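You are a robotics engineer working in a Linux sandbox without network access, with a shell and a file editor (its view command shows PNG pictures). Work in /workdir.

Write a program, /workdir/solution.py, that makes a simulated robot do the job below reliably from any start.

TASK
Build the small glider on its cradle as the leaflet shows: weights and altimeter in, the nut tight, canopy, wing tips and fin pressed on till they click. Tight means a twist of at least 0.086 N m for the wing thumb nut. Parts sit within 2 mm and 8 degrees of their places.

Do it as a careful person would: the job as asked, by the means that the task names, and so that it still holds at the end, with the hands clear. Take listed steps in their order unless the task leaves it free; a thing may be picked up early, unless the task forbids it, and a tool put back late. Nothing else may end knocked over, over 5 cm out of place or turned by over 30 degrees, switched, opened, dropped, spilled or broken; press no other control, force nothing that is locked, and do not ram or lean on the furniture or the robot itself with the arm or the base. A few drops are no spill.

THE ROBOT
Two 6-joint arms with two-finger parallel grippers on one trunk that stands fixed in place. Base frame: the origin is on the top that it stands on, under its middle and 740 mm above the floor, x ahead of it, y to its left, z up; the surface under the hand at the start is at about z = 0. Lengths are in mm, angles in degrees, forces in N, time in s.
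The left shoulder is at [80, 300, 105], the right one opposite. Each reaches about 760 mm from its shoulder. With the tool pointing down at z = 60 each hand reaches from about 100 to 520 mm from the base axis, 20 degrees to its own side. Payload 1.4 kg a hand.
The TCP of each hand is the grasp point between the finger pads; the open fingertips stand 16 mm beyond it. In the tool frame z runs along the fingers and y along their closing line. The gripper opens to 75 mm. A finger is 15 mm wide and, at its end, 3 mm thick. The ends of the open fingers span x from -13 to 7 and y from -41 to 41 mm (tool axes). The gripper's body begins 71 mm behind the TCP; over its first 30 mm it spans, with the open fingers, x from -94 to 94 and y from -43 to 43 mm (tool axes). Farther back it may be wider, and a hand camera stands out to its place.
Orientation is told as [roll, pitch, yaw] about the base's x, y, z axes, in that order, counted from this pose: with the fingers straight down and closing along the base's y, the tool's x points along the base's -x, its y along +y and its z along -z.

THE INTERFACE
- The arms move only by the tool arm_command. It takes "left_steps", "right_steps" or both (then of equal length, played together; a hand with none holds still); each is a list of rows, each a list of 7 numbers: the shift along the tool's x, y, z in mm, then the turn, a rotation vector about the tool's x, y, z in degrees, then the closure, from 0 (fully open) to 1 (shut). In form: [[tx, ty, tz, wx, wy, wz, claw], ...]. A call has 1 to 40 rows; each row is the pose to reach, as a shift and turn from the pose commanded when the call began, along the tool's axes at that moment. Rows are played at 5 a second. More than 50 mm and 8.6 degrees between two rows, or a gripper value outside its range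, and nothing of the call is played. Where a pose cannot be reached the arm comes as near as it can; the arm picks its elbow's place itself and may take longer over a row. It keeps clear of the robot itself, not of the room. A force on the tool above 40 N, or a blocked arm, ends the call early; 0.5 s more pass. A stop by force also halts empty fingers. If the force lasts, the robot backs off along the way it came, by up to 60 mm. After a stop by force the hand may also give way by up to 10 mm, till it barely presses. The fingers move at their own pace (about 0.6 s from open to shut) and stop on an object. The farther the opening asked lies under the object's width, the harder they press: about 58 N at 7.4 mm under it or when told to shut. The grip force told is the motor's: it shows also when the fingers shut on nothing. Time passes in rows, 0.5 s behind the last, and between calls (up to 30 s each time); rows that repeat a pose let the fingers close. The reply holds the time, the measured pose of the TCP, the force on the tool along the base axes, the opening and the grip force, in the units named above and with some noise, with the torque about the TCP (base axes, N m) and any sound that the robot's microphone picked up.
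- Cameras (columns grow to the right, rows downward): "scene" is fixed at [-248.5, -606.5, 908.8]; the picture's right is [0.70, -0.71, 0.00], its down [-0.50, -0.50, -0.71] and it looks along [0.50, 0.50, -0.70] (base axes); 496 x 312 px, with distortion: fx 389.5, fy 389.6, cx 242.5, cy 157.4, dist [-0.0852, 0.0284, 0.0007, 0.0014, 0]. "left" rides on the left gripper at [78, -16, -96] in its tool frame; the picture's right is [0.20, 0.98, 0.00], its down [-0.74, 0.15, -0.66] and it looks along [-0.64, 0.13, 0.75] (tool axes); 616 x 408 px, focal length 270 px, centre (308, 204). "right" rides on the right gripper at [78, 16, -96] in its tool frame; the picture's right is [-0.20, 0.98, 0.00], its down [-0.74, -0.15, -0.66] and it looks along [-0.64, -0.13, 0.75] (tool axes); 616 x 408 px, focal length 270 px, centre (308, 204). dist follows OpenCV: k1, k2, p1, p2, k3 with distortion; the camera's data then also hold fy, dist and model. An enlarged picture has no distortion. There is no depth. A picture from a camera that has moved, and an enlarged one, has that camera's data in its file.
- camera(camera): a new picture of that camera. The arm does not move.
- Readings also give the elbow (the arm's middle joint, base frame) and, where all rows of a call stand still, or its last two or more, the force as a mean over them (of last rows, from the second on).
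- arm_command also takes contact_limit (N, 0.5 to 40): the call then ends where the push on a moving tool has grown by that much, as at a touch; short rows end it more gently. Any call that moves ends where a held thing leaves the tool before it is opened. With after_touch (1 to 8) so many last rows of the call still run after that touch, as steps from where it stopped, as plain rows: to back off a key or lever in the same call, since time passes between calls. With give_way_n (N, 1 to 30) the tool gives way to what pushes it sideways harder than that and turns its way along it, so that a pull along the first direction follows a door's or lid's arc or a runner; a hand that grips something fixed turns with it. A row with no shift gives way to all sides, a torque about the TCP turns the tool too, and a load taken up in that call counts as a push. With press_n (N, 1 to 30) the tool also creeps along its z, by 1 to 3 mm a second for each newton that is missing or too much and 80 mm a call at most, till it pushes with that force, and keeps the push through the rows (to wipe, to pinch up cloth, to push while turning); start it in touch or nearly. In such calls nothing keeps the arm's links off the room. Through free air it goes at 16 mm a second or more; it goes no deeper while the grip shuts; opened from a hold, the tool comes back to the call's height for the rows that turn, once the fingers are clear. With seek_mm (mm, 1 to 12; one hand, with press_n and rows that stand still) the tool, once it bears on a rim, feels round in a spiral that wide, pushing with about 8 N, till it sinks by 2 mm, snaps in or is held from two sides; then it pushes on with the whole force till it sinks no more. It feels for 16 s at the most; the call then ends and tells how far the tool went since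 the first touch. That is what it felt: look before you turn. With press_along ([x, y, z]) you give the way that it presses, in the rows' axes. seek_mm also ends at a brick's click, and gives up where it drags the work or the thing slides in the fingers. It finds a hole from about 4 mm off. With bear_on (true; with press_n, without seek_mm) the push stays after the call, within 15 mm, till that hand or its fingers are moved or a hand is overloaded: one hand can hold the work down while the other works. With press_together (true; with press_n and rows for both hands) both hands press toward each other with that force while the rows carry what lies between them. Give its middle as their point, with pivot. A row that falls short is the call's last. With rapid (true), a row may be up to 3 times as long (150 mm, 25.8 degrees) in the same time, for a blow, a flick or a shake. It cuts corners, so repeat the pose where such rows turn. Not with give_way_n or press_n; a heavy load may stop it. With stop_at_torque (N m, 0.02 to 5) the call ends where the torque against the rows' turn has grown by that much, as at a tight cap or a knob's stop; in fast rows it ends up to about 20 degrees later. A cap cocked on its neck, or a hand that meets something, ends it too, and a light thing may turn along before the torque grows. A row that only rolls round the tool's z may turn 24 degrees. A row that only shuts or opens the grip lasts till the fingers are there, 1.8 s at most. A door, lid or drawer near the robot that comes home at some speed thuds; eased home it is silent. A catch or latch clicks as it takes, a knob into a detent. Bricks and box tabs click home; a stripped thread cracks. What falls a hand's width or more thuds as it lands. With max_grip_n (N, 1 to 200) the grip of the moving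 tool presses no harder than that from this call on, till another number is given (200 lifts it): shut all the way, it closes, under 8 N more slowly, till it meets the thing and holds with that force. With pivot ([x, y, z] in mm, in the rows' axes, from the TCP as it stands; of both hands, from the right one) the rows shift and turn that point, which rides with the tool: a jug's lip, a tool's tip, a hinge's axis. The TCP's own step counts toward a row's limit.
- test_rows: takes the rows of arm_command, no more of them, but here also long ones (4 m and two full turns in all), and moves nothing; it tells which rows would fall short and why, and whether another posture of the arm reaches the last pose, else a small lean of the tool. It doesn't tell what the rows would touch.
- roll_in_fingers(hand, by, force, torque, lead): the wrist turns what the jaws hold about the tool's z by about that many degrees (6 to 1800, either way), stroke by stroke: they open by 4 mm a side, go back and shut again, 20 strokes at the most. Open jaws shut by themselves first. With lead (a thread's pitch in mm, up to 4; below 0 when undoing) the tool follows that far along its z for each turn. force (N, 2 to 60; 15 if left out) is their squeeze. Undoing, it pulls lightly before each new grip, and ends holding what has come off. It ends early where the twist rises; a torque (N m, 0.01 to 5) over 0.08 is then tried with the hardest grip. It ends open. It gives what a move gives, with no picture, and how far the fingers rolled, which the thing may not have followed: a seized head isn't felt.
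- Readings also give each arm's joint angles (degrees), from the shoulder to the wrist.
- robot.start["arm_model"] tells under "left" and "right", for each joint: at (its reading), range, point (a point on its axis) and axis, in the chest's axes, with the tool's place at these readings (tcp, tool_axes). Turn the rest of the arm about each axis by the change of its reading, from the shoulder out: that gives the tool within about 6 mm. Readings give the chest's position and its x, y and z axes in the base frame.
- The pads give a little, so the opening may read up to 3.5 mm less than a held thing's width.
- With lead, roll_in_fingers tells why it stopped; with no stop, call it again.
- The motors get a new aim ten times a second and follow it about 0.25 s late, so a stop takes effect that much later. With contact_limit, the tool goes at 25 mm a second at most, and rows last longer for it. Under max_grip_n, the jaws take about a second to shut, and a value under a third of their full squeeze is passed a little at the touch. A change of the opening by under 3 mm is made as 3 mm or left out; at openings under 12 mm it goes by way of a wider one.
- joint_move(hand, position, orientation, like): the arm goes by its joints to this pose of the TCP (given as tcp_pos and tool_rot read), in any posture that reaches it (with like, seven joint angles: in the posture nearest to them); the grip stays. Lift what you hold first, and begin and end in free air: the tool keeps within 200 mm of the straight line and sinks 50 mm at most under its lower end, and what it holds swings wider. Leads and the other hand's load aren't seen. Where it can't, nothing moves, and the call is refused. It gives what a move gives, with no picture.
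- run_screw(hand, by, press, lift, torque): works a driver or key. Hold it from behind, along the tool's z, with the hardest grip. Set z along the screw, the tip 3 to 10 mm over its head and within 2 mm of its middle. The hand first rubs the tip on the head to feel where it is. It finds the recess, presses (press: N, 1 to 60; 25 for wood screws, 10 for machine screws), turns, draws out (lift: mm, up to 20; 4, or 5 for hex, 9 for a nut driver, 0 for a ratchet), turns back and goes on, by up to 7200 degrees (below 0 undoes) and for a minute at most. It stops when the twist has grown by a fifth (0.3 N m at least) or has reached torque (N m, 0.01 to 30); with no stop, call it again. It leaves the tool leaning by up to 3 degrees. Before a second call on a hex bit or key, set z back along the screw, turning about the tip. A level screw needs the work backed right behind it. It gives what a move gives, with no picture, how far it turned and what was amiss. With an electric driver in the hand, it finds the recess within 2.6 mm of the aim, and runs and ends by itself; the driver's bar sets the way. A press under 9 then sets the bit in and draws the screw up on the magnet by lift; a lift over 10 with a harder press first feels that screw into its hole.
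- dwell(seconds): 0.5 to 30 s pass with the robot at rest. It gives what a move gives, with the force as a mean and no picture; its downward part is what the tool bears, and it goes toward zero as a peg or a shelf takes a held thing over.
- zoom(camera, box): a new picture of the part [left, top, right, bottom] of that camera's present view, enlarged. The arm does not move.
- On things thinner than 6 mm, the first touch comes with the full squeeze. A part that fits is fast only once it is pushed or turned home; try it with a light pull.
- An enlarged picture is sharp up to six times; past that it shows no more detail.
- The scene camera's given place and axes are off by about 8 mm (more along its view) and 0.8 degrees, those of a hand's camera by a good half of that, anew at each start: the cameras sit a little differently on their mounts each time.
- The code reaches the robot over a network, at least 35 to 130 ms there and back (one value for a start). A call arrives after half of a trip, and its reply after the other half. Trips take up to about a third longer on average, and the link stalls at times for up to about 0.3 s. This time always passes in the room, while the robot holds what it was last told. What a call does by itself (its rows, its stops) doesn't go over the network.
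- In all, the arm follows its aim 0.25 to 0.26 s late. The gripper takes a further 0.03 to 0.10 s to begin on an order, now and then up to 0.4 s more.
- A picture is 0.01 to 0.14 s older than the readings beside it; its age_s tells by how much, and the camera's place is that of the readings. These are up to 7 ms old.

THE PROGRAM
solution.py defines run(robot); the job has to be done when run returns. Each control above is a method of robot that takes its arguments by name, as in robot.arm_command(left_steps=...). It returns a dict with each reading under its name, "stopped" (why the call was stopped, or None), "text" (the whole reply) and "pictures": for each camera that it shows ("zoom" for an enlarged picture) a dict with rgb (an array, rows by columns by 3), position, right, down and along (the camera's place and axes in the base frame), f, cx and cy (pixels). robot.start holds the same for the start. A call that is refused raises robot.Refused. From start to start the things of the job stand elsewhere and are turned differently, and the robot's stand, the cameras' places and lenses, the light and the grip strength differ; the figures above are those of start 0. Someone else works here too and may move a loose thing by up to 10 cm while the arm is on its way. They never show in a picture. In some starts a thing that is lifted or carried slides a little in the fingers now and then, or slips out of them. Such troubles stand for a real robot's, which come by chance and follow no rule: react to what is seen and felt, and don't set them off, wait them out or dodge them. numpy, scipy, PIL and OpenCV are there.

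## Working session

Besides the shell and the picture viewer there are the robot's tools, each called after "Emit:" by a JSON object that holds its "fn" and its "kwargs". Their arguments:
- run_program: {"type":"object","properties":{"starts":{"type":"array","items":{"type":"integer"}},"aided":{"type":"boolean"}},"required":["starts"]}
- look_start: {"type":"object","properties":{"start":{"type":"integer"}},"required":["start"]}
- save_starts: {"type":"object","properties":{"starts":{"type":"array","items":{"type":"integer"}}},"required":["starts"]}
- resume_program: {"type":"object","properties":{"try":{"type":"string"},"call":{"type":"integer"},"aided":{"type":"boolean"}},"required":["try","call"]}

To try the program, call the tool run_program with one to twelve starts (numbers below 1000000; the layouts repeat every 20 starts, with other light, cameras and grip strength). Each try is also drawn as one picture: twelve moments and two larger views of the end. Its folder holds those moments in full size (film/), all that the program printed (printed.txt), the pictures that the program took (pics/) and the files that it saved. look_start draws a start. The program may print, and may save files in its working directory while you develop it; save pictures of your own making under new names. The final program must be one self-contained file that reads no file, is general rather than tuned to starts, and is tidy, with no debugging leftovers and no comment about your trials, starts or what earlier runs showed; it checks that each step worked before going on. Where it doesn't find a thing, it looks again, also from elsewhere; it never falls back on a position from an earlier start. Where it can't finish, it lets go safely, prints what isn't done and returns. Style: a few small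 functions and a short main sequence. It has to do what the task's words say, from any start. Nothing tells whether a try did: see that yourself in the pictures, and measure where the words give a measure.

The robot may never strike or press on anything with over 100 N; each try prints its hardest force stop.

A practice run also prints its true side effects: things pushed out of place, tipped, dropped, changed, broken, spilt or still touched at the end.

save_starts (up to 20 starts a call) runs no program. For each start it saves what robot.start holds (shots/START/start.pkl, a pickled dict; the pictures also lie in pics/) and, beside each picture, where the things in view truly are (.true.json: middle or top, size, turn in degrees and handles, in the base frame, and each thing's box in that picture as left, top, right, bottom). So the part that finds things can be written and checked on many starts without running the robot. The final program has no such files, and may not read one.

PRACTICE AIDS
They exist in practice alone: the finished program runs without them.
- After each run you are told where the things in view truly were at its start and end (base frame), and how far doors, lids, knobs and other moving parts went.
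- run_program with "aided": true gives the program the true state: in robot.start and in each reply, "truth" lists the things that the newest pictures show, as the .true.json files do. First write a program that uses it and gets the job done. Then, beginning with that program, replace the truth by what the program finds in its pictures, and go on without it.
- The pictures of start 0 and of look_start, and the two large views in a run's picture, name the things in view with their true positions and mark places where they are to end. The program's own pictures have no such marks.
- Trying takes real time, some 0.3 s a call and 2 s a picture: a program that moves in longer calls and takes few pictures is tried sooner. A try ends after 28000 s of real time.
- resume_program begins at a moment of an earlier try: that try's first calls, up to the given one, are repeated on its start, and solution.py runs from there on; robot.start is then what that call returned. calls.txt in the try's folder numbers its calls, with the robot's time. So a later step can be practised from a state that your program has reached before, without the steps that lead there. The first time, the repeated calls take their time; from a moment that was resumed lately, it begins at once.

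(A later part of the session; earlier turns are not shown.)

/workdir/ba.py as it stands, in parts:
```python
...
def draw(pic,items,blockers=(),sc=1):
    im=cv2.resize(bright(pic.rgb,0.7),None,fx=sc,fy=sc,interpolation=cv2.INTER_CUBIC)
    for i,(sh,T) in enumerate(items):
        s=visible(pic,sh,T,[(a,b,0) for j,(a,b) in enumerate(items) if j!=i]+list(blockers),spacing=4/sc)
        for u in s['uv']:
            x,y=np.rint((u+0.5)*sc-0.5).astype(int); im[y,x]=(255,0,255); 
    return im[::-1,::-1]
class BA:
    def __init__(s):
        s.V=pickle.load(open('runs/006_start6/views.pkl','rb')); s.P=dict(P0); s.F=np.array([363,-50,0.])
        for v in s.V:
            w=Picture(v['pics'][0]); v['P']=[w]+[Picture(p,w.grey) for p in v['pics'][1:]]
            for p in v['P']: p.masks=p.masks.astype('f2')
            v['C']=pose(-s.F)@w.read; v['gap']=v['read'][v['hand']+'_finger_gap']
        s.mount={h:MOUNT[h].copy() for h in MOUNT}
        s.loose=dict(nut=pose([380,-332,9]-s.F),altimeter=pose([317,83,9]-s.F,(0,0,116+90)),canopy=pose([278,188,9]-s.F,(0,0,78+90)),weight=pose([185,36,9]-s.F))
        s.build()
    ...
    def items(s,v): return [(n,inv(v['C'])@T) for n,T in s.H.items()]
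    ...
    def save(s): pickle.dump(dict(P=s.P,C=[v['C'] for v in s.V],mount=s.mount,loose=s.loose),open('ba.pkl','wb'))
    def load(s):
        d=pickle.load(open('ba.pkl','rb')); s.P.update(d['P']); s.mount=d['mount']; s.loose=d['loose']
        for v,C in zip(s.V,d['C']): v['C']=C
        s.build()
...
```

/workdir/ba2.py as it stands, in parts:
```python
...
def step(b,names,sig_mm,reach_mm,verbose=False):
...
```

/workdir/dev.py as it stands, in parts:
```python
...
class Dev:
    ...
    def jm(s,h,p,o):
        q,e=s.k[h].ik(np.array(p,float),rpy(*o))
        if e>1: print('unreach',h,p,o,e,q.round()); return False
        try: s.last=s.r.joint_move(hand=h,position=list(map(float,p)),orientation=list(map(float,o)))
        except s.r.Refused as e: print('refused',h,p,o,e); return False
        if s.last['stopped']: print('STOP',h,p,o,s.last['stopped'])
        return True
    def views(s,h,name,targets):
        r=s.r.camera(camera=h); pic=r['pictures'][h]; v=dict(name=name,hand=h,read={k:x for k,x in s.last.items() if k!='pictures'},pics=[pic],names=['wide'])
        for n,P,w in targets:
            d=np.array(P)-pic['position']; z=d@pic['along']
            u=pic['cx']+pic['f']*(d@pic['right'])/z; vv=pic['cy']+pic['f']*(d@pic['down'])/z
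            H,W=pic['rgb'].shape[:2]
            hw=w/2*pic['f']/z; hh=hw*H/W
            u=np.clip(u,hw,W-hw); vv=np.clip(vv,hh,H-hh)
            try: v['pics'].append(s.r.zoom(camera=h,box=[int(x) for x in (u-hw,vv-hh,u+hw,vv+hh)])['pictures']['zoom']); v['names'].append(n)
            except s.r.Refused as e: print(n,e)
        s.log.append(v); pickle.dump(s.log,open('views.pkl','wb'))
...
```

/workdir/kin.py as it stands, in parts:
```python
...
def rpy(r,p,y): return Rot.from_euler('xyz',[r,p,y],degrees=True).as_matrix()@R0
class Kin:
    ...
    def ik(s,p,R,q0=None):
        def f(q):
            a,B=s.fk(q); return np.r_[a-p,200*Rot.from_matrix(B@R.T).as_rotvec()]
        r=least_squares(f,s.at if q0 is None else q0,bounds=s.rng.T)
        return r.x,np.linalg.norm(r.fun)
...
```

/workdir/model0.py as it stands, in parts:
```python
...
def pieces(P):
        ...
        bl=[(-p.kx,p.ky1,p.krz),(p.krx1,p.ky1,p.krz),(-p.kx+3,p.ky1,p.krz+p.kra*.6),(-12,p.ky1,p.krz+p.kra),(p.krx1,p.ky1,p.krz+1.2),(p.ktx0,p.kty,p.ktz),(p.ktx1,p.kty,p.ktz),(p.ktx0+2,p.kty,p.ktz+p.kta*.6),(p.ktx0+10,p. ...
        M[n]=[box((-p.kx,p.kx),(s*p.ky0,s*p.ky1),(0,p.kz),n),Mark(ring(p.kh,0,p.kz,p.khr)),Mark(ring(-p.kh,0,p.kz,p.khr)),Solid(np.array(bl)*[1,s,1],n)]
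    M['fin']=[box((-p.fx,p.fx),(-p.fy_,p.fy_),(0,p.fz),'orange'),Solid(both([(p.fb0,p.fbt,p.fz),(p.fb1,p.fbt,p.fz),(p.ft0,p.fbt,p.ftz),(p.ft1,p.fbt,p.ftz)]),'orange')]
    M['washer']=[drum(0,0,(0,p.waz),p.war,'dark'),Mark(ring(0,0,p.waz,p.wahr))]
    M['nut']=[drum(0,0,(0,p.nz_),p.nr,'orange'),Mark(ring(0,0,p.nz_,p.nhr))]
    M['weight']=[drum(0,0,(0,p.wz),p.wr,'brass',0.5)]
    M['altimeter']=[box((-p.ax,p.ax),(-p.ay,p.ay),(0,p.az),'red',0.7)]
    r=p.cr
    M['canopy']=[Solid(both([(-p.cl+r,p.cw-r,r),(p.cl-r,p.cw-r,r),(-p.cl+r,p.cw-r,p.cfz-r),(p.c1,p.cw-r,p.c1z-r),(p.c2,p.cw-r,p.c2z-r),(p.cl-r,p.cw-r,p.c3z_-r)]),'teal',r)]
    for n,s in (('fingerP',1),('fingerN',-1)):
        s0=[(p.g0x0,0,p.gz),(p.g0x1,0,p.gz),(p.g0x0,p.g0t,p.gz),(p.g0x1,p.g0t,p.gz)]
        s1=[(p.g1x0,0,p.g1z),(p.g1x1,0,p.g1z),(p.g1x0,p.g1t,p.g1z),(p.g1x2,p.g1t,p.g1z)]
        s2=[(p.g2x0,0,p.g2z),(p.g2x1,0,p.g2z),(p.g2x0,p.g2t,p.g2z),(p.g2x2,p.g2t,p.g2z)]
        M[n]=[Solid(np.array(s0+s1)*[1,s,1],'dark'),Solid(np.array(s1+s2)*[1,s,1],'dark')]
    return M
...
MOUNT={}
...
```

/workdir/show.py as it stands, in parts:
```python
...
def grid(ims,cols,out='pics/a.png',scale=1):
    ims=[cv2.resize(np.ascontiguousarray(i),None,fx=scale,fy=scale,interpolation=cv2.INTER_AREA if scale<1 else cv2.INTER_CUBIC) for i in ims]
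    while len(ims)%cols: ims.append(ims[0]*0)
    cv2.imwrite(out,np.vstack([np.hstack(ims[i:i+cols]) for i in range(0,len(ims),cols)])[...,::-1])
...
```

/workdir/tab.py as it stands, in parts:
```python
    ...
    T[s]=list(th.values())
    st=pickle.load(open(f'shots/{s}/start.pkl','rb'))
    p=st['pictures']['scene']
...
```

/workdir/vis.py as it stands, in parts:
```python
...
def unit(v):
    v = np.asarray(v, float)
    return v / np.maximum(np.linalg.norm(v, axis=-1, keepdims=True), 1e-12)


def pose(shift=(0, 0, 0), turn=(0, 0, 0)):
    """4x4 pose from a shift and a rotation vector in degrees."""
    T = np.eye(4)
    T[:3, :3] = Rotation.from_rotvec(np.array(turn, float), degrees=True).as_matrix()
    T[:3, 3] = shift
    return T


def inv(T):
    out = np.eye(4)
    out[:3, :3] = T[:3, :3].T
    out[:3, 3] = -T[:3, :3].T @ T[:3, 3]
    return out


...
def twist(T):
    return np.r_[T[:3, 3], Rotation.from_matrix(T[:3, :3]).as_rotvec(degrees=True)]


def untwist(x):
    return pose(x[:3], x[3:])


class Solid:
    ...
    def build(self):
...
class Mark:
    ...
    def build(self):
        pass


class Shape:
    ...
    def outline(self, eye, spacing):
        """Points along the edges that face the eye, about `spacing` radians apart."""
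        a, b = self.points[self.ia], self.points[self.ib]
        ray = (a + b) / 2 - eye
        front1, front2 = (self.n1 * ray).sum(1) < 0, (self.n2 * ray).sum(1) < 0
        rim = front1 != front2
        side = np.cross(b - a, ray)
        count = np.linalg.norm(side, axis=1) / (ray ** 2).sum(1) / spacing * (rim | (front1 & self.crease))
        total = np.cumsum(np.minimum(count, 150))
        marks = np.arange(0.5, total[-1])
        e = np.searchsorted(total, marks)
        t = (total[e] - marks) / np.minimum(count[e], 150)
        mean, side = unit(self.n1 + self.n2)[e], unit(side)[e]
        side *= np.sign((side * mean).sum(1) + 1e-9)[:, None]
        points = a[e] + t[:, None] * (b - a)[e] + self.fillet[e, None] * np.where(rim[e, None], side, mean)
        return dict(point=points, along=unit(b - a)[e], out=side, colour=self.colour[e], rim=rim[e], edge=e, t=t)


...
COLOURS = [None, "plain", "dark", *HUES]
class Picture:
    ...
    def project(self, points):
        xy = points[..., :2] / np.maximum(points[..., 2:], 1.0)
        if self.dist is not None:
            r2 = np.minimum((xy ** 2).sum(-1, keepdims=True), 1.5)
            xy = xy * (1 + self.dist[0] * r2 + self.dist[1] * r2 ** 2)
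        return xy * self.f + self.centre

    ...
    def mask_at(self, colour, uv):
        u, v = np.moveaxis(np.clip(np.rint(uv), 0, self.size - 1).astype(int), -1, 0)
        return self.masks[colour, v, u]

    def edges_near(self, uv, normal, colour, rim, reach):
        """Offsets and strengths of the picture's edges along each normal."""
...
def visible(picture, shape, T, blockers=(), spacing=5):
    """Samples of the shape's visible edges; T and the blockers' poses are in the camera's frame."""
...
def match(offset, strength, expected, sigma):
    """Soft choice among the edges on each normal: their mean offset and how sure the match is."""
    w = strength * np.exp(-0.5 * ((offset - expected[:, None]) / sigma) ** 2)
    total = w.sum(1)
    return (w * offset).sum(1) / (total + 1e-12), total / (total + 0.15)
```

View /workdir/pics/a.png

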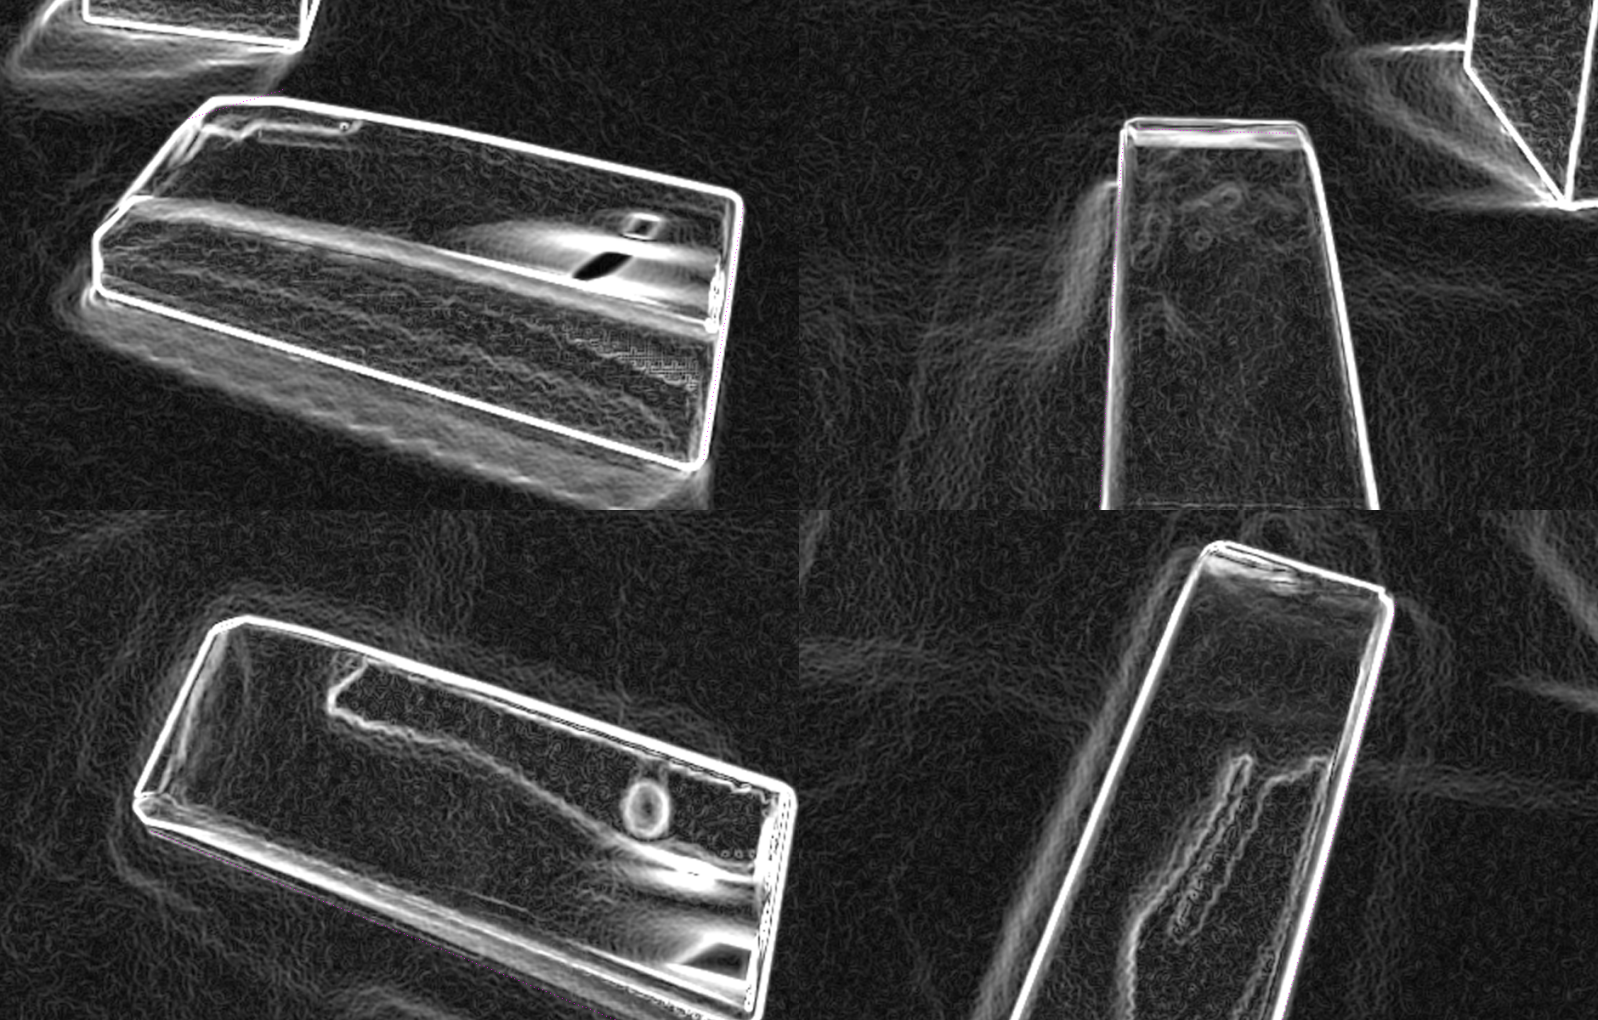

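```bash
cd /workdir; python3 - <<'E'
s=open('vis.py').read()
s=s.replace("""        side = np.cross(b - a, ray)
        count = np.linalg.norm(side, axis=1) / (ray ** 2).sum(1) / spacing * (rim | (front1 & self.crease))
""","""        side = np.cross(b - a, ray)
        facing = -np.minimum((self.n1 * unit(ray)).sum(1), (self.n2 * unit(ray)).sum(1))
        mirror = (self.colour == COLOURS.index("teal")) & (facing < 0.3)
        count = np.linalg.norm(side, axis=1) / (ray ** 2).sum(1) / spacing * ((rim & ~mirror) | (front1 & self.crease))
""")
s=s.replace("marks = np.arange(0.5, total[-1])","marks = np.arange(0.5, total[-1])")
open('vis.py','w').write(s)
s=open('model0.py').read()
s=s.replace("(p.c2,p.cw-r,p.c2z-r),","(p.c2,p.cw-r,p.c2z-r),(p.c15,p.cw-r,p.c15z-r),")
open('model0.py','w').write(s)
E
cat > t.py <<'E'
from ba2 import *
b=BA(); b.load()
b.P.update(cl=40.5,cw=14,cfz=10,c1=-33,c1z=17,c15=-22,c15z=20.5,c2=0,c2z=22,c3z_=22); b.build()
for sg in (0.7,0.5,0.4,0.3,0.25,0.2): step(b,['cl','cw','cfz','c1z','c15z','c2z','c3z_'],sg,max(1.5,3*sg)); 
print({k:round(b.P[k],2) for k in ['cl','cw','cfz','c1z','c15z','c2z','c3z_']},b.loose['canopy'][:3,3]+b.F,twist(b.loose['canopy'])[5]); b.save()
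# fingers
D=[]
for s in range(20):
    st=pickle.load(open(f'shots/{s}/start.pkl','rb'))
    for h in ('left','right'): D.append(dict(h=h,M=MOUNT[h].copy(),pics=[(Picture(st['pictures'][h]),st[h+'_finger_gap'])]))
for h in ('left','right'):
    D.append(dict(h=h,M=MOUNT[h].copy(),pics=[(p,v['gap']) for v in b.V[30:38] if v['hand']==h for p in v['P']]))
for d in D:
    for p,g in d['pics']: p.masks=p.masks[:3].astype('f2'); 
del b.V
names=[n for n in b.P if n[0]=='g' and n not in('gx','gy','gz','g2z')]
b.P.update(g2z=-50,g2x0=-45,g2t=22,g2x1=10,g2x2=10)
def fs(d,pic,gap,S):
    it=[(n,inv(d['M'])@pose((0,sg*gap/2,0))) for n,sg in (('fingerP',1),('fingerN',-1))]; out=[]
    for n,T in it:
        x=visible(pic,S[n],T,[(S[m],U,0.) for m,U in it if m!=n],4); k=x['rim']&(x['point'][:,2]>-45)&(abs(x['along'][:,2])>0.3)|x['rim']&(x['point'][:,2]>15)
        x={a:v[k] for a,v in x.items()}; x['T']=T;x['name']=n; out.append(x)
    return out
S={k:Shape(v) for k,v in pieces(b.P).items() if 'finger' in k}
for d in D:
    pic,gap=d['pics'][0]; best=None
    g=np.arange(-12,12.1,1.5); G=np.stack(np.meshgrid(g,g,g),-1).reshape(-1,1,3)
    X=fs(d,pic,gap,S); cam=np.vstack([x['cam'] for x in X])[::2]; n=np.vstack([x['normal'] for x in X])[::2]
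    uv=pic.project(cam+G); sc=(pic.mask_at(2,uv-3*n).astype('f4')-pic.mask_at(2,uv+3*n)).mean(1)
    d['M']=d['M']@pose(-G[sc.argmax(),0])
for sg in (3,3,2,2,1.5,1.5,1,1,.7,.7):
    M0=pieces(b.P); S={k:Shape(M0[k]) for k in ('fingerP','fingerN')}; dV={k:[] for k in S}
    for nm in names:
        P=dict(b.P);P[nm]+=.01;M=pieces(P)
        for k in S: dV[k].append((np.vstack([p.points for p in M[k]])-S[k].points)/.01)
    nP=len(names); N=nP+6*len(D); Js=[];Os=[];Ss=[];Sg=[]
    for i,d in enumerate(D):
        for pic,gap in d['pics']:
            for x in fs(d,pic,gap,S):
                if not len(x['uv']): continue
                sh=S[x['name']]; J=np.zeros((len(x['uv']),N),'f4'); pc=x['pull']@x['T'][:3,:3].T
                J[:,nP+6*i:nP+6*i+6]=np.c_[pc,np.cross(x['cam'],pc)*np.pi/180]
                for j,dd in enumerate(dV[x['name']]): J[:,j]=(x['pull']*((1-x['t'])[:,None]*dd[sh.ia[x['edge']]]+x['t'][:,None]*dd[sh.ib[x['edge']]])).sum(1)
                o,st=pic.edges_near(x['uv'],x['normal'],x['colour'],x['rim'],14); Js.append(J);Os.append(o);Ss.append(st);Sg.append(np.full(len(o),sg*(pic.f/270)**.5))
    J,O,St,Sg=np.vstack(Js),np.vstack(Os),np.vstack(Ss),np.concatenate(Sg); dd=np.zeros(N)
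    pr=np.r_[np.full(nP,.3),np.tile([1/9,1/9,1/9,1/.09,1/.09,1/.09],len(D))]; x0=np.r_[np.zeros(nP),np.concatenate([twist(inv(MOUNT[d['h']])@d['M']) for d in D])]
    for it in range(5):
        r,w=match(O,St,J@dd,Sg[:,None]); w=w/Sg**2/5; dd=np.linalg.solve(J.T@(J*w[:,None])+np.diag(pr),J.T@(w*r)+pr*x0)
    for j,nm in enumerate(names): b.P[nm]+=dd[j]
    for i,d in enumerate(D): d['M']=d['M']@inv(untwist(dd[nP+6*i:nP+6*i+6]))
print(np.sqrt(np.average((r-J@dd)**2,weights=w)),{k:round(float(b.P[k]),2) for k in names})
X=np.array([np.r_[d['M'][:3,3]-MOUNT[d['h']][:3,3],twist(inv(MOUNT[d['h']])@d['M'])[3:]] for d in D]); print(X.mean(0).round(2),X.std(0).round(2),abs(X).max(0).round(1)); print(X[-2:].round(2))
q=pickle.load(open('ba.pkl','rb')); q['P']=b.P; q['mount']={d['h']:d['M'] for d in D[-2:]}; pickle.dump(q,open('ba.pkl','wb'))
S={k:Shape(v) for k,v in pieces(b.P).items() if 'finger' in k}
ims=[]
for d,k in ((D[-1],0),(D[-1],1),(D[-2],3),(D[-2],5),(D[-2],4),(D[34],0)):
    pic,gap=d['pics'][k]; ims.append(draw(pic,[(S[n],inv(d['M'])@pose((0,sg*gap/2,0))) for n,sg in (('fingerP',1),('fingerN',-1))]))
grid(ims,3,scale=1)
E
python3 t.py | tail -5
```

```text
{'cl': np.float64(40.72), 'cw': np.float64(13.33), 'cfz': np.float64(8.84), 'c1z': np.float64(16.26), 'c15z': np.float64(24.93), 'c2z': np.float64(24.06), 'c3z_': np.float64(20.76)} [278.38040783 188.40791145   9.        ] 168.56389120005116
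0.5015271904415368 {'g0x0': -6.54, 'g0x1': 5.27, 'g0t': 2.71, 'g1z': -13.18, 'g1x0': -28.17, 'g1x1': 9.2, 'g1t': 6.03, 'g2x0': -50.71, 'g2x1': 1.23, 'g2t': 20.0, 'g1x2': 7.66, 'g2x2': 9.19}
[-0.06 -0.09  0.7   0.08  0.01  0.02] [3.18 2.43 3.36 0.26 0.2  0.49] [7.2 5.  8.2 1.4 0.8 0.9]
[[-4.26  2.04  2.66  0.43 -0.53 -0.37]
 [-2.34  3.22  6.37  1.35  0.76  0.52]]
```

View /workdir/pics/a.png

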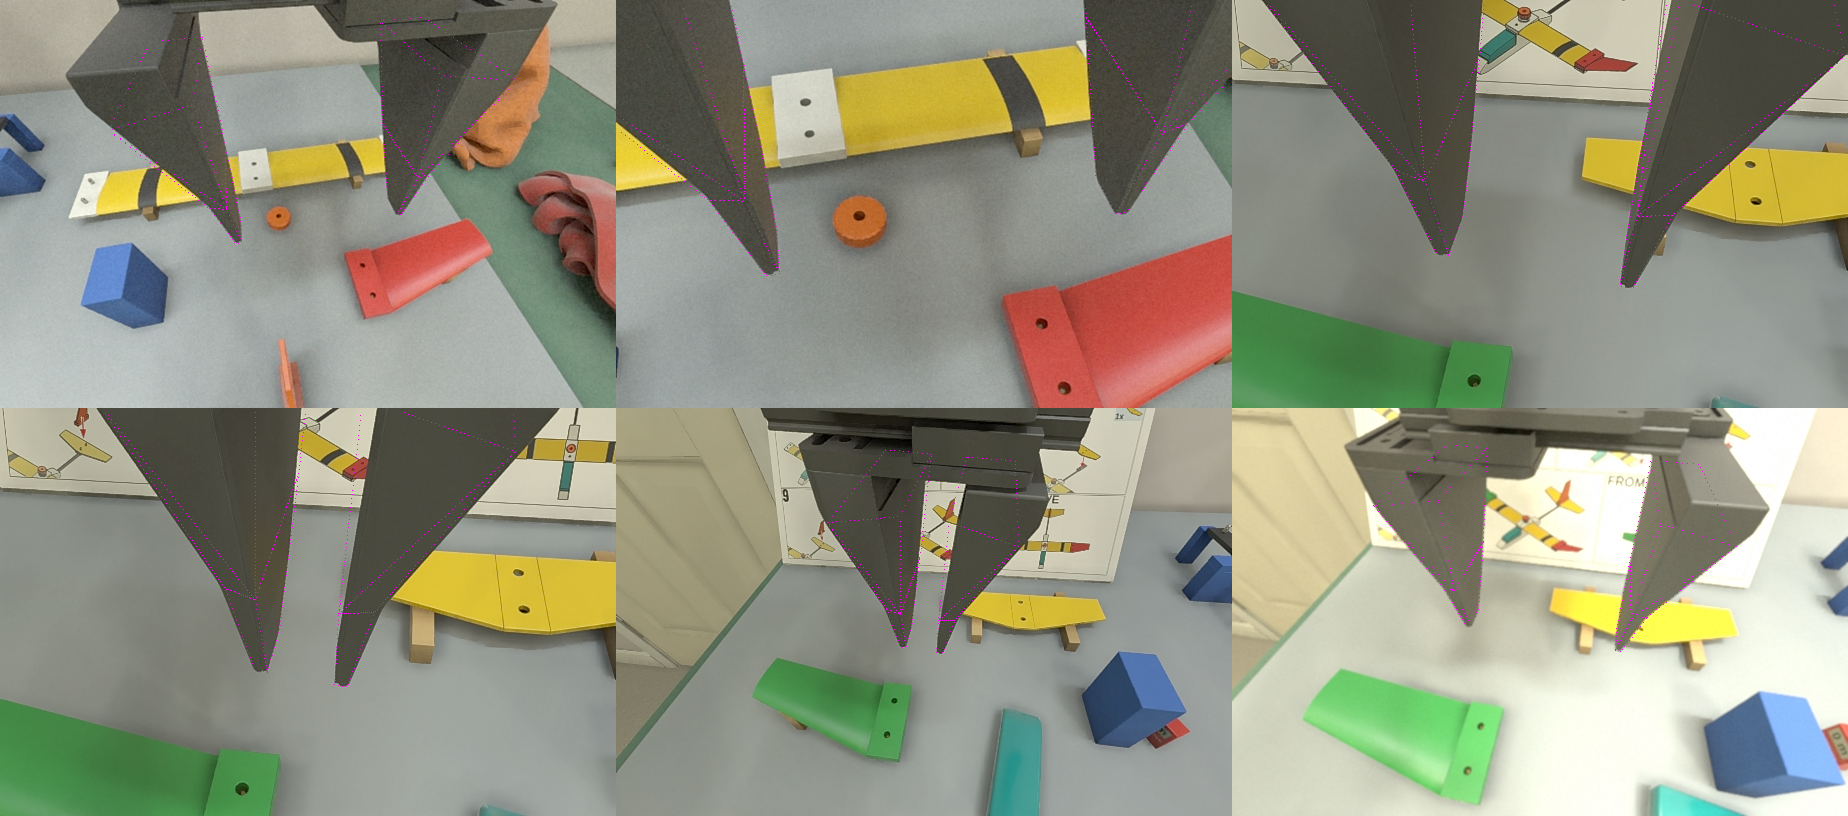

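```bash
cd /workdir; cat > t.py <<'E'
from model0 import *
from kin import *
V=pickle.load(open('runs/006_start6/views.pkl','rb')); d=pickle.load(open('ba.pkl','rb')); st=pickle.load(open('shots/6/start.pkl','rb')); F=np.array([363,-50,0.])
for h in ('left','right'):
    k=Kin(st,h); rows=[]
    for v,C in zip(V,d['C']):
        if v['hand']!=h or v['name'].startswith('fing0.') or v['name'] in('other90','other-90'): continue
        T=Picture(v['pics'][0]).read@inv(MOUNT[h]); q0=np.array(v['read'][h+'_joint angles'])[k.idx]
        q,e=k.ik(T[:3,3],T[:3,:3],np.clip(q0,*k.rng.T)); k.rng=k.rng+[-10,10]*np.array([len(rows)==0])
        U=pose(F)@C@inv(d['mount'][h]); qt,e2=k.ik(U[:3,3],U[:3,:3],q); rows.append((q,U))
        print(h,v['name'].ljust(12),q.round(),(q-q0).round(1),(qt-q).round(1),(U[:3,3]-T[:3,3]).round(1))
    def fk(q):
        p,R=k.fk(q); T=np.eye(4);T[:3,:3]=R;T[:3,3]=p; return T
    for mode in range(4):
        def res(x):
            out=[]
            for q,U in rows:
                dq=x[:6].copy()
                if mode>=1: p=k.fk(q)[0]; dq[1]+=x[6]*(np.hypot(p[0]-60,abs(p[1])-300)-300)/100; dq[2]+=x[7]*np.sin(np.radians(q[1]+q[2]))-x[7]; dq[3]+=x[8]*np.sin(np.radians(q[1]+q[2]+q[3]))
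                T=fk(q+dq)
                if mode>=2: T=T@untwist(x[9:15])
                if mode>=3: T=untwist(x[15:21])@T
                e=twist(inv(T)@U); out.append(e*[1,1,1,3,3,3])
            return np.r_[np.concatenate(out),x*0.05]
        r=least_squares(res,np.zeros(21)); print(mode,r.x.round(2),(r.fun[:-21].reshape(-1,6).std(0)/[1,1,1,3,3,3]).round(2))
E
python3 t.py
```

```text
left Lbay-90_-35  [ 53.   7.  98.  45.  70. -31.] [ 0.   0.1 -0.2  0.2 -0.1  0.1] [ 2.  -0.6  1.2 -2.1  4.4 -2. ] [ 2.5 -3.5 -1.4]
left Ltail-30_-40 [38. 39. 57. 44. 95.  6.] [-0.1  0.1 -0.4  0.2 -0.   0.2] [ 1.7 -0.5  1.3 -1.6  4.  -2.9] [-1.1 -2.8  0.8]
left tp0_0        [16. 42. 51. 87. 90. 16.] [ 0.2  0.2 -0.4  0.3 -0.2  0.2] [ 1.6 -0.5  0.5 -0.7  3.4 -2. ] [ 0.9 -0.   0.6]
left tp-80_0      [ 26.  36.  61.  84.  90. -53.] [-0.1  0.2 -0.4  0.4 -0.   0.2] [ 1.5 -1.6  2.3 -2.5  2.8 -2.2] [ 3.1 -3.1  2. ]
left tp0_-25      [ 23.   7. 100.  51.  99.  21.] [-0.1  0.  -0.1  0.2  0.   0.2] [ 2.6 -0.9  0.9 -0.8  4.3 -1.5] [-2.  -2.3  2.1]
left green0_0     [ -5.   7. 100.  73.  91.  -4.] [-0.2  0.1 -0.2  0.4  0.1  0.3] [ 1.9 -2.1  1.9 -1.8  2.9 -2.1] [-1.1  1.3  0.9]
left green60_0    [-17.   2. 106.  72.  90.  43.] [ 0.1  0.  -0.1  0.2 -0.1  0.3] [ 1.8 -1.1  0.9 -0.7  2.8 -2.1] [-3.8  0.7 -0.7]
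left green-80_0   [  9.  -2. 110.  72.  90. -70.] [-0.   0.2 -0.3  0.2  0.1  0.2] [ 1.2 -1.8  1.5 -1.7  1.8 -2.4] [2.8 0.  1.8]
left can0_0       [ 21.   5. 102.  72.  90.  21.] [-0.   0.1 -0.2  0.2 -0.1  0.2] [ 2.2 -0.4  0.1 -0.6  3.4 -1.4] [1.3 0.5 0.3]
left can-90_0     [ 38.   3. 106.  72.  90. -52.] [-0.1  0.2 -0.3  0.2  0.1  0.1] [ 2.  -0.8  0.6 -1.4  2.9 -1.6] [ 4.1 -3.4  2. ]
left can-90_-35   [  1. -11. 119.  72.  55. -88.] [-0.1  0.2 -0.3  0.1  0.   0.2] [ 1.4 -2.1  1.5 -2.   2.1 -1.8] [ 1.3  0.4 -1.4]
left can-20_-30   [ 30. -33. 133.  50.  95.   8.] [-0.1  0.  -0.2  0.2 -0.1  0.1] [ 4.  -0.8  0.4 -0.5  5.2 -0.3] [0.8 0.3 1.8]
left wt           [ 58. -24. 129.  75.  90. -31.] [-0.3  0.2 -0.2  0.1 -0.  -0. ] [ 3.5 -0.5  0.5 -1.7  3.6 -0.1] [ 5.7 -4.5 -0.2]
left fing0left    [10.  3. 98. 79. 90. 10.] [-0.   0.1 -0.3  0.2 -0.   0.1] [ 2.3 -1.2  0.8 -1.   3.2 -1.6] [0.1 0.7 0.9]
left fing1left    [10.  3. 98. 79. 90. 10.] [-0.1  0.1 -0.2  0.2 -0.1  0.2] [ 2.3 -1.2  0.9 -1.   3.1 -1.6] [-0.2  0.7  0.8]
0 [ 1.66 -0.74  0.71 -1.09  2.88 -2.18  0.    0.    0.    0.    0.    0.
  0.    0.    0.    0.    0.    0.    0.    0.    0.  ] [2.11 1.79 1.58 0.42 0.44 0.29]
1 [ 1.67 -1.01  0.92 -1.25  2.9  -2.18  0.31 -0.25  0.05  0.    0.    0.
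  0.    0.    0.    0.    0.    0.    0.    0.    0.  ] [1.91 1.89 0.98 0.4  0.48 0.27]
2 [ 1.32 -0.65  0.7  -1.07  2.04 -1.55  0.22 -1.95 -0.17  0.06  0.76 -1.03
 -1.26 -0.2   0.99  0.    0.    0.    0.    0.    0.  ] [1.61 1.45 0.91 0.36 0.41 0.25]
3 [ 0.5   0.51  0.27 -0.88  2.28 -1.85  0.12 -0.54  0.2   0.19  0.65 -2.3
 -0.77 -0.4   1.35 -1.07 -5.19 -2.92 -0.12 -0.99 -0.04] [0.41 0.52 0.43 0.13 0.21 0.15]
right bay90_0      [ 57.  25.  75.  80.  89. -32.] [-0.   0.1 -0.  -0.1  0.   0.1] [-1.   0.7 -0.7  2.8  2.1 -0.6] [  5.6 -14.1   1.4]
right bay90_-35    [ 41.  -7. 113.  50.  65. -43.] [-0.2  0.3 -0.1 -0.  -0.1 -0.1] [-1.4  1.2 -0.6  3.1  1.3 -0.8] [  1.4 -13.6  -6.7]
right bay10_0      [44. 21. 78. 80. 90. 34.] [-0.1  0.1 -0.  -0.1 -0.1  0.1] [-0.6  2.3 -3.1  4.4  2.7 -0.1] [  3.9 -12.    1. ]
right bay120_-20   [ 49.  10.  93.  72.  72. -69.] [-0.1  0.2 -0.1 -0.   0.   0. ] [-1.8  1.1 -1.   3.4  1.4 -1. ] [  4.7 -16.5  -2.1]
right mid80_-35    [ 34.   9.  96.  49.  66. -40.] [-0.2  0.2 -0.  -0.  -0.  -0. ] [-0.8  1.5 -1.3  3.3  1.4 -0.3] [  0.4 -11.2  -6.9]
right tail20_-25   [29. 48. 34. 72. 93.  8.] [-0.1  0.7  0.   0.7 -0.   0.1] [-0.   2.9 -4.4  4.7  1.8  0.1] [-3.7 -7.8 -7.1]
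right tail45_-40   [ 25.  27.  76.  39.  77. -15.] [-0.1  0.2  0.4 -0.2 -0.1  0.2] [-0.1  2.4 -2.8  3.9  1.7  0.3] [ -0.7  -6.1 -10.1]
right wing0_0      [-2. 42. 50. 83. 90. -3.] [ 0.3  0.3 -0.1  0.1  0.   0.1] [ 0.5  3.7 -6.1  5.1  1.7  1.1] [-1.5 -0.   0.3]
right wing90_0     [  7.  28.  76.  77.  90. -82.] [ 0.   0.3 -0.3  0.   0.   0.2] [-0.5  2.2 -3.1  3.5  0.2  0.1] [-2.  -4.2  0.1]
right wing-90_0    [-12.  27.  78.  76.  90.  78.] [ 0.1  0.1 -0.1  0.  -0.   0.3] [ 1.2  4.5 -6.2  6.4  1.5  1.4] [-0.5  3.9 -2.2]
right wing0_-30    [ -4.  -1. 109.  43.  89.  -2.] [ 0.  -0.   0.4 -0.5 -0.1  0.3] [ 0.7  2.2 -1.5  2.5  2.   1.4] [-3.1 -0.5 -6.9]
right red0_0       [-25.  14.  93.  73.  90. -25.] [ 0.   0.5 -0.4  0.3  0.2  0.3] [ 1.4  1.9 -2.1  2.9  0.8  1.7] [0.2 6.3 1.3]
right red-60_0     [-36.  14.  93.  73.  90.  24.] [ 0.2  0.1  0.  -0.1 -0.1  0.3] [ 2.3  2.6 -2.6  3.6  1.4  2.6] [ 2.6  9.7 -0.2]
right red-20_-30   [-35. -25. 125.  51.  83. -13.] [ 0.1  0.2  0.1 -0.1  0.1  0.3] [ 2.5  1.8 -0.3  1.6  2.3  3.3] [-1.2  8.2 -7.6]
right fin-90_0     [-27. -19. 120.  79.  90.  63.] [ 0.5  0.1  0.1 -0.2 -0.   0.4] [ 2.5  3.5 -2.   2.8  1.3  3.1] [ 0.3  5.1 -0.6]
right fin90_0      [ 14. -20. 120.  80.  90. -76.] [-0.1  0.2  0.  -0.2  0.1  0.1] [-1.5  1.6 -0.9  1.5  0.5 -0.9] [-0.7 -6.6  0.2]
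right fin0_10      [ -5.   3. 103.  83.  91.  -5.] [ 0.1  0.2  0.  -0.1  0.1  0.4] [ 1.   2.3 -2.6  2.8  1.4  1.2] [0.4 0.4 4.5]
right fing0right   [-10.   4.  95.  82.  90. -10.] [-0.   0.2 -0.   0.   0.   0.3] [ 1.2  2.3 -2.4  2.9  1.5  1.5] [-1.   2.3  2.2]
right fing1right   [-10.   4.  95.  81.  90. -10.] [ 0.   0.2 -0.1  0.   0.   0.2] [ 1.1  2.3 -2.3  2.9  1.4  1.5] [-1.4  1.8  2.1]
right other0       [ 18.  -9. 110.  59.  44. -62.] [-0.1  0.1  0.2 -0.   0.   0. ] [-1.3  2.3 -1.9  3.6  1.  -0.4] [ 1.4 -8.7 -5.3]
0 [ 0.06  1.7  -1.56  2.76  1.36  0.69  0.    0.    0.    0.    0.    0.
  0.    0.    0.    0.    0.    0.    0.    0.    0.  ] [4.87 5.09 2.64 0.52 0.49 0.28]
1 [ 0.04  1.93 -1.82  2.74  1.34  0.64 -0.22 -2.65  1.12  0.    0.    0.
  0.    0.    0.    0.    0.    0.    0.    0.    0.  ] [4.61 5.03 2.64 0.52 0.44 0.25]
2 [-0.24  2.77 -1.28  1.73  0.78  0.81 -0.38  0.14  0.17  3.21  1.69 -6.77
  0.83 -0.05 -0.51  0.    0.    0.    0.    0.    0.  ] [3.92 4.44 2.87 0.46 0.57 0.25]
3 [-2.42  0.73 -1.01  4.75  1.15  0.67  0.12 -2.76  0.48  0.46  0.6  -2.2
  0.91 -0.68  0.21  1.98 -3.24 -8.22  0.32 -0.95  2.85] [0.69 0.79 0.54 0.13 0.23 0.15]
```

```bash
cd /workdir
cat > solution.py <<'E'
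import sys,os
sys.path.insert(0,'/workdir')
from dev import *
from vis import *
from model0 import MOUNT
def run(robot):
    D=Dev(robot); h='right'; k=D.k[h]; rng=np.random.default_rng(0); log=[]
    def fk(q):
        p,R=k.fk(q); T=np.eye(4);T[:3,:3]=R;T[:3,3]=p; return T
    st={}
    def goto(p,o):
        D.jm(h,p,o); st['c']=k.ik(np.array(p,float),rpy(*o))[0]
    def play(qs,tag,pic=True,claw=0,**kw):
        T0=inv(fk(st['c'])); r=robot.arm_command(right_steps=[[*map(float,twist(T0@fk(q))),claw] for q in qs],**kw); st['c']=qs[-1]
        p=robot.camera(camera=h)['pictures'][h] if pic else None
        if p: p={a:b for a,b in p.items() if a!='rgb'}
        log.append(dict(tag=tag,cmd=np.array(qs),r={a:b for a,b in r.items() if a!='pictures'},pic=p)); return r
    for P,O in (([300,-100,130],[0,0,45]),([520,-100,120],[0,-35,20])):
        goto(P,O); q0=st['c'].copy(); play([q0],'start')
        for a in np.r_[np.arange(.15,1.3,.15),np.arange(1.05,-1.3,-.15),np.arange(-1.05,.1,.15)]: play([q0+a*np.array([1,-1,1,-1,1,1])],'tri')
        for name,amps in (('d1',[.7,-.6,.5,-.4,.3,-.2,.1,0]),('d2',[.7,.7,-.6,-.6,.5,.5,-.45,-.45,.4,.4,-.35,-.35,.3,.3,-.2,-.2,0]),('d3',[1.2,-1.1,1,-.9,.8,-.7,.6,-.5,.4,-.3,0]),('plain',[0,0,0])):
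            for i in range(5):
                q=q0+rng.uniform(-1.5,1.5,6); play([q+a*np.array([1,1,-1,1,1,1]) for a in amps],name)
        for i in range(8):
            q=q0+rng.uniform(-2,2,6); c=st['c']; play([c+(q-c)*t for t in np.linspace(0,1,9)[1:]],'slow')
    goto([300,-200,60],[0,0,20]); play([st['c']]*3,'close',claw=1)
    for z in (40,30,25,20,15,10,5,0,-5,-10,-15,-10,0,10,20,30,50):
        r=play([k.ik(np.array([300,-200,z],float),rpy(0,0,20))[0]]*3,'press',claw=1); print(z,r['right_tcp_pos'],r['right_tool_rot'],r['right_force'],r['right_moment'],r['stopped'])
        if r['stopped']: break
    pickle.dump(log,open('log.pkl','wb'))
E
```

```text
(no output)
```

Emit:
{"fn": "run_program", "kwargs": {"starts": [6]}}

```text
start 6: the program ran to its end; ended at 213 s after 269 calls; force stops 1, the hardest at 42 N; side effects: rig board is still touched; picture: runs/008_start6/film.png
truly, at the start (base frame, mm): brass nose weight middle [143.0, 218.0, 6.0], turned -90.0 degrees; altimeter middle [317.0, 83.0, 22.0], turned 116.0 degrees; yellow wing middle [443.0, -315.0, 29.0], turned -90.0 degrees; black wing washer middle [228.0, -160.0, 22.0], turned -90.0 degrees; tailplane middle [423.0, 170.0, 25.0], turned -90.0 degrees; teal canopy middle [278.0, 188.0, 20.0], turned 78.0 degrees; wing thumb nut middle [380.0, -332.0, 16.0], turned 148.0 degrees; green wing tip middle [298.0, 322.0, 38.0], turned -90.0 degrees; red wing tip middle [298.0, -437.0, 38.0], turned -90.0 degrees; orange fin middle [231.0, -320.0, 53.0], turned -90.0 degrees; small glider leaflet middle [589.0, 265.0, 142.0], turned -90.0 degrees; white fuselage middle [363.0, -50.0, 65.0], turned -90.0 degrees; glider rigging board middle [423.0, -20.0, 37.0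], turned -90.0 degrees; orange t-shirt middle [522.0, -640.0, 35.0], its own corners (two of the hem, then the upper outer ends) [[441.0, -635.0, 2.0], [517.0, -617.0, 1.0], [538.0, -738.0, 1.0], [461.0, -567.0, 3.0]], the middle of its top edge [614.0, -693.0, 2.0], 17% lying open; red terry cloth middle [277.0, -647.0, 20.0], its own corners [[267.0, -621.0, 3.0], [381.0, -622.0, 3.0], [390.0, -650.0, 3.0], [195.0, -580.0, 3.0]], 26% lying open
truly, at the end (base frame, mm): brass nose weight middle [143.0, 218.0, 6.0], turned -90.0 degrees; altimeter middle [317.0, 83.0, 22.0], turned 116.0 degrees; yellow wing middle [443.0, -315.0, 29.0], turned -90.0 degrees; black wing washer middle [228.0, -160.0, 22.0], turned -90.0 degrees; tailplane middle [423.0, 170.0, 25.0], turned -90.0 degrees; teal canopy middle [278.0, 188.0, 20.0], turned 78.0 degrees; wing thumb nut middle [380.0, -332.0, 16.0], turned 148.0 degrees; green wing tip middle [298.0, 322.0, 38.0], turned -90.0 degrees; red wing tip middle [298.0, -436.0, 38.0], turned -90.0 degrees; orange fin middle [230.0, -320.0, 53.0], turned -90.0 degrees; white fuselage middle [363.0, -50.0, 65.0], turned -90.0 degrees; small glider leaflet middle [589.0, 265.0, 142.0], turned -90.0 degrees; glider rigging board middle [423.0, -20.0, 37.0], turned -90.0 degrees; red terry cloth middle [277.0, -647.0, 20.0], its own corners [[267.0, -621.0, 3.0], [381.0, -622.0, 3.0], [390.0, -650.0, 3.0], [195.0, -580.0, 3.0]], 26% lying open
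40 [305.2, -207.9, 57.0] [-0.4, -1.1, 13.8] [6.5, -7.2, 14.8] [1.35, 0.73, -1.17] None
30 [305.5, -207.6, 56.1] [-0.2, -1.8, 13.7] [5.4, -7.6, 19.3] [1.33, 0.54, -1.2] None
25 [305.7, -207.4, 55.5] [-0.2, -2.1, 13.4] [4.6, -9.3, 21.5] [1.4, 0.57, -1.22] None
20 [305.1, -207.7, 54.7] [-0.2, -2.0, 13.3] [3.9, -7.8, 23.6] [1.3, 0.38, -1.29] None
15 [304.0, -208.2, 53.6] [-0.2, -1.7, 13.3] [3.5, -7.5, 27.1] [1.29, 0.32, -1.27] None
10 [303.9, -208.1, 52.1] [-0.2, -1.8, 13.1] [2.4, -8.7, 29.4] [1.32, 0.29, -1.29] None
5 [303.6, -207.7, 49.9] [-0.3, -1.8, 12.1] [1.5, -9.0, 29.3] [1.59, 0.37, -1.51] None
0 [303.6, -207.5, 49.4] [-0.2, -1.8, 11.6] [2.7, -8.3, 34.0] [1.55, 0.16, -1.54] None
-5 [303.7, -207.1, 48.6] [-0.2, -1.8, 11.2] [1.5, -8.6, 37.2] [1.52, 0.02, -1.61] None
-10 [304.7, -207.2, 55.8] [0.9, -2.1, 4.6] [-0.8, -5.4, 3.7] [1.39, 0.19, -1.58] stopped in row 2 (right hand): the force on the tool passed its limit at 42 N (the readings are from after the stop); the commanded pose is now the measured one
```

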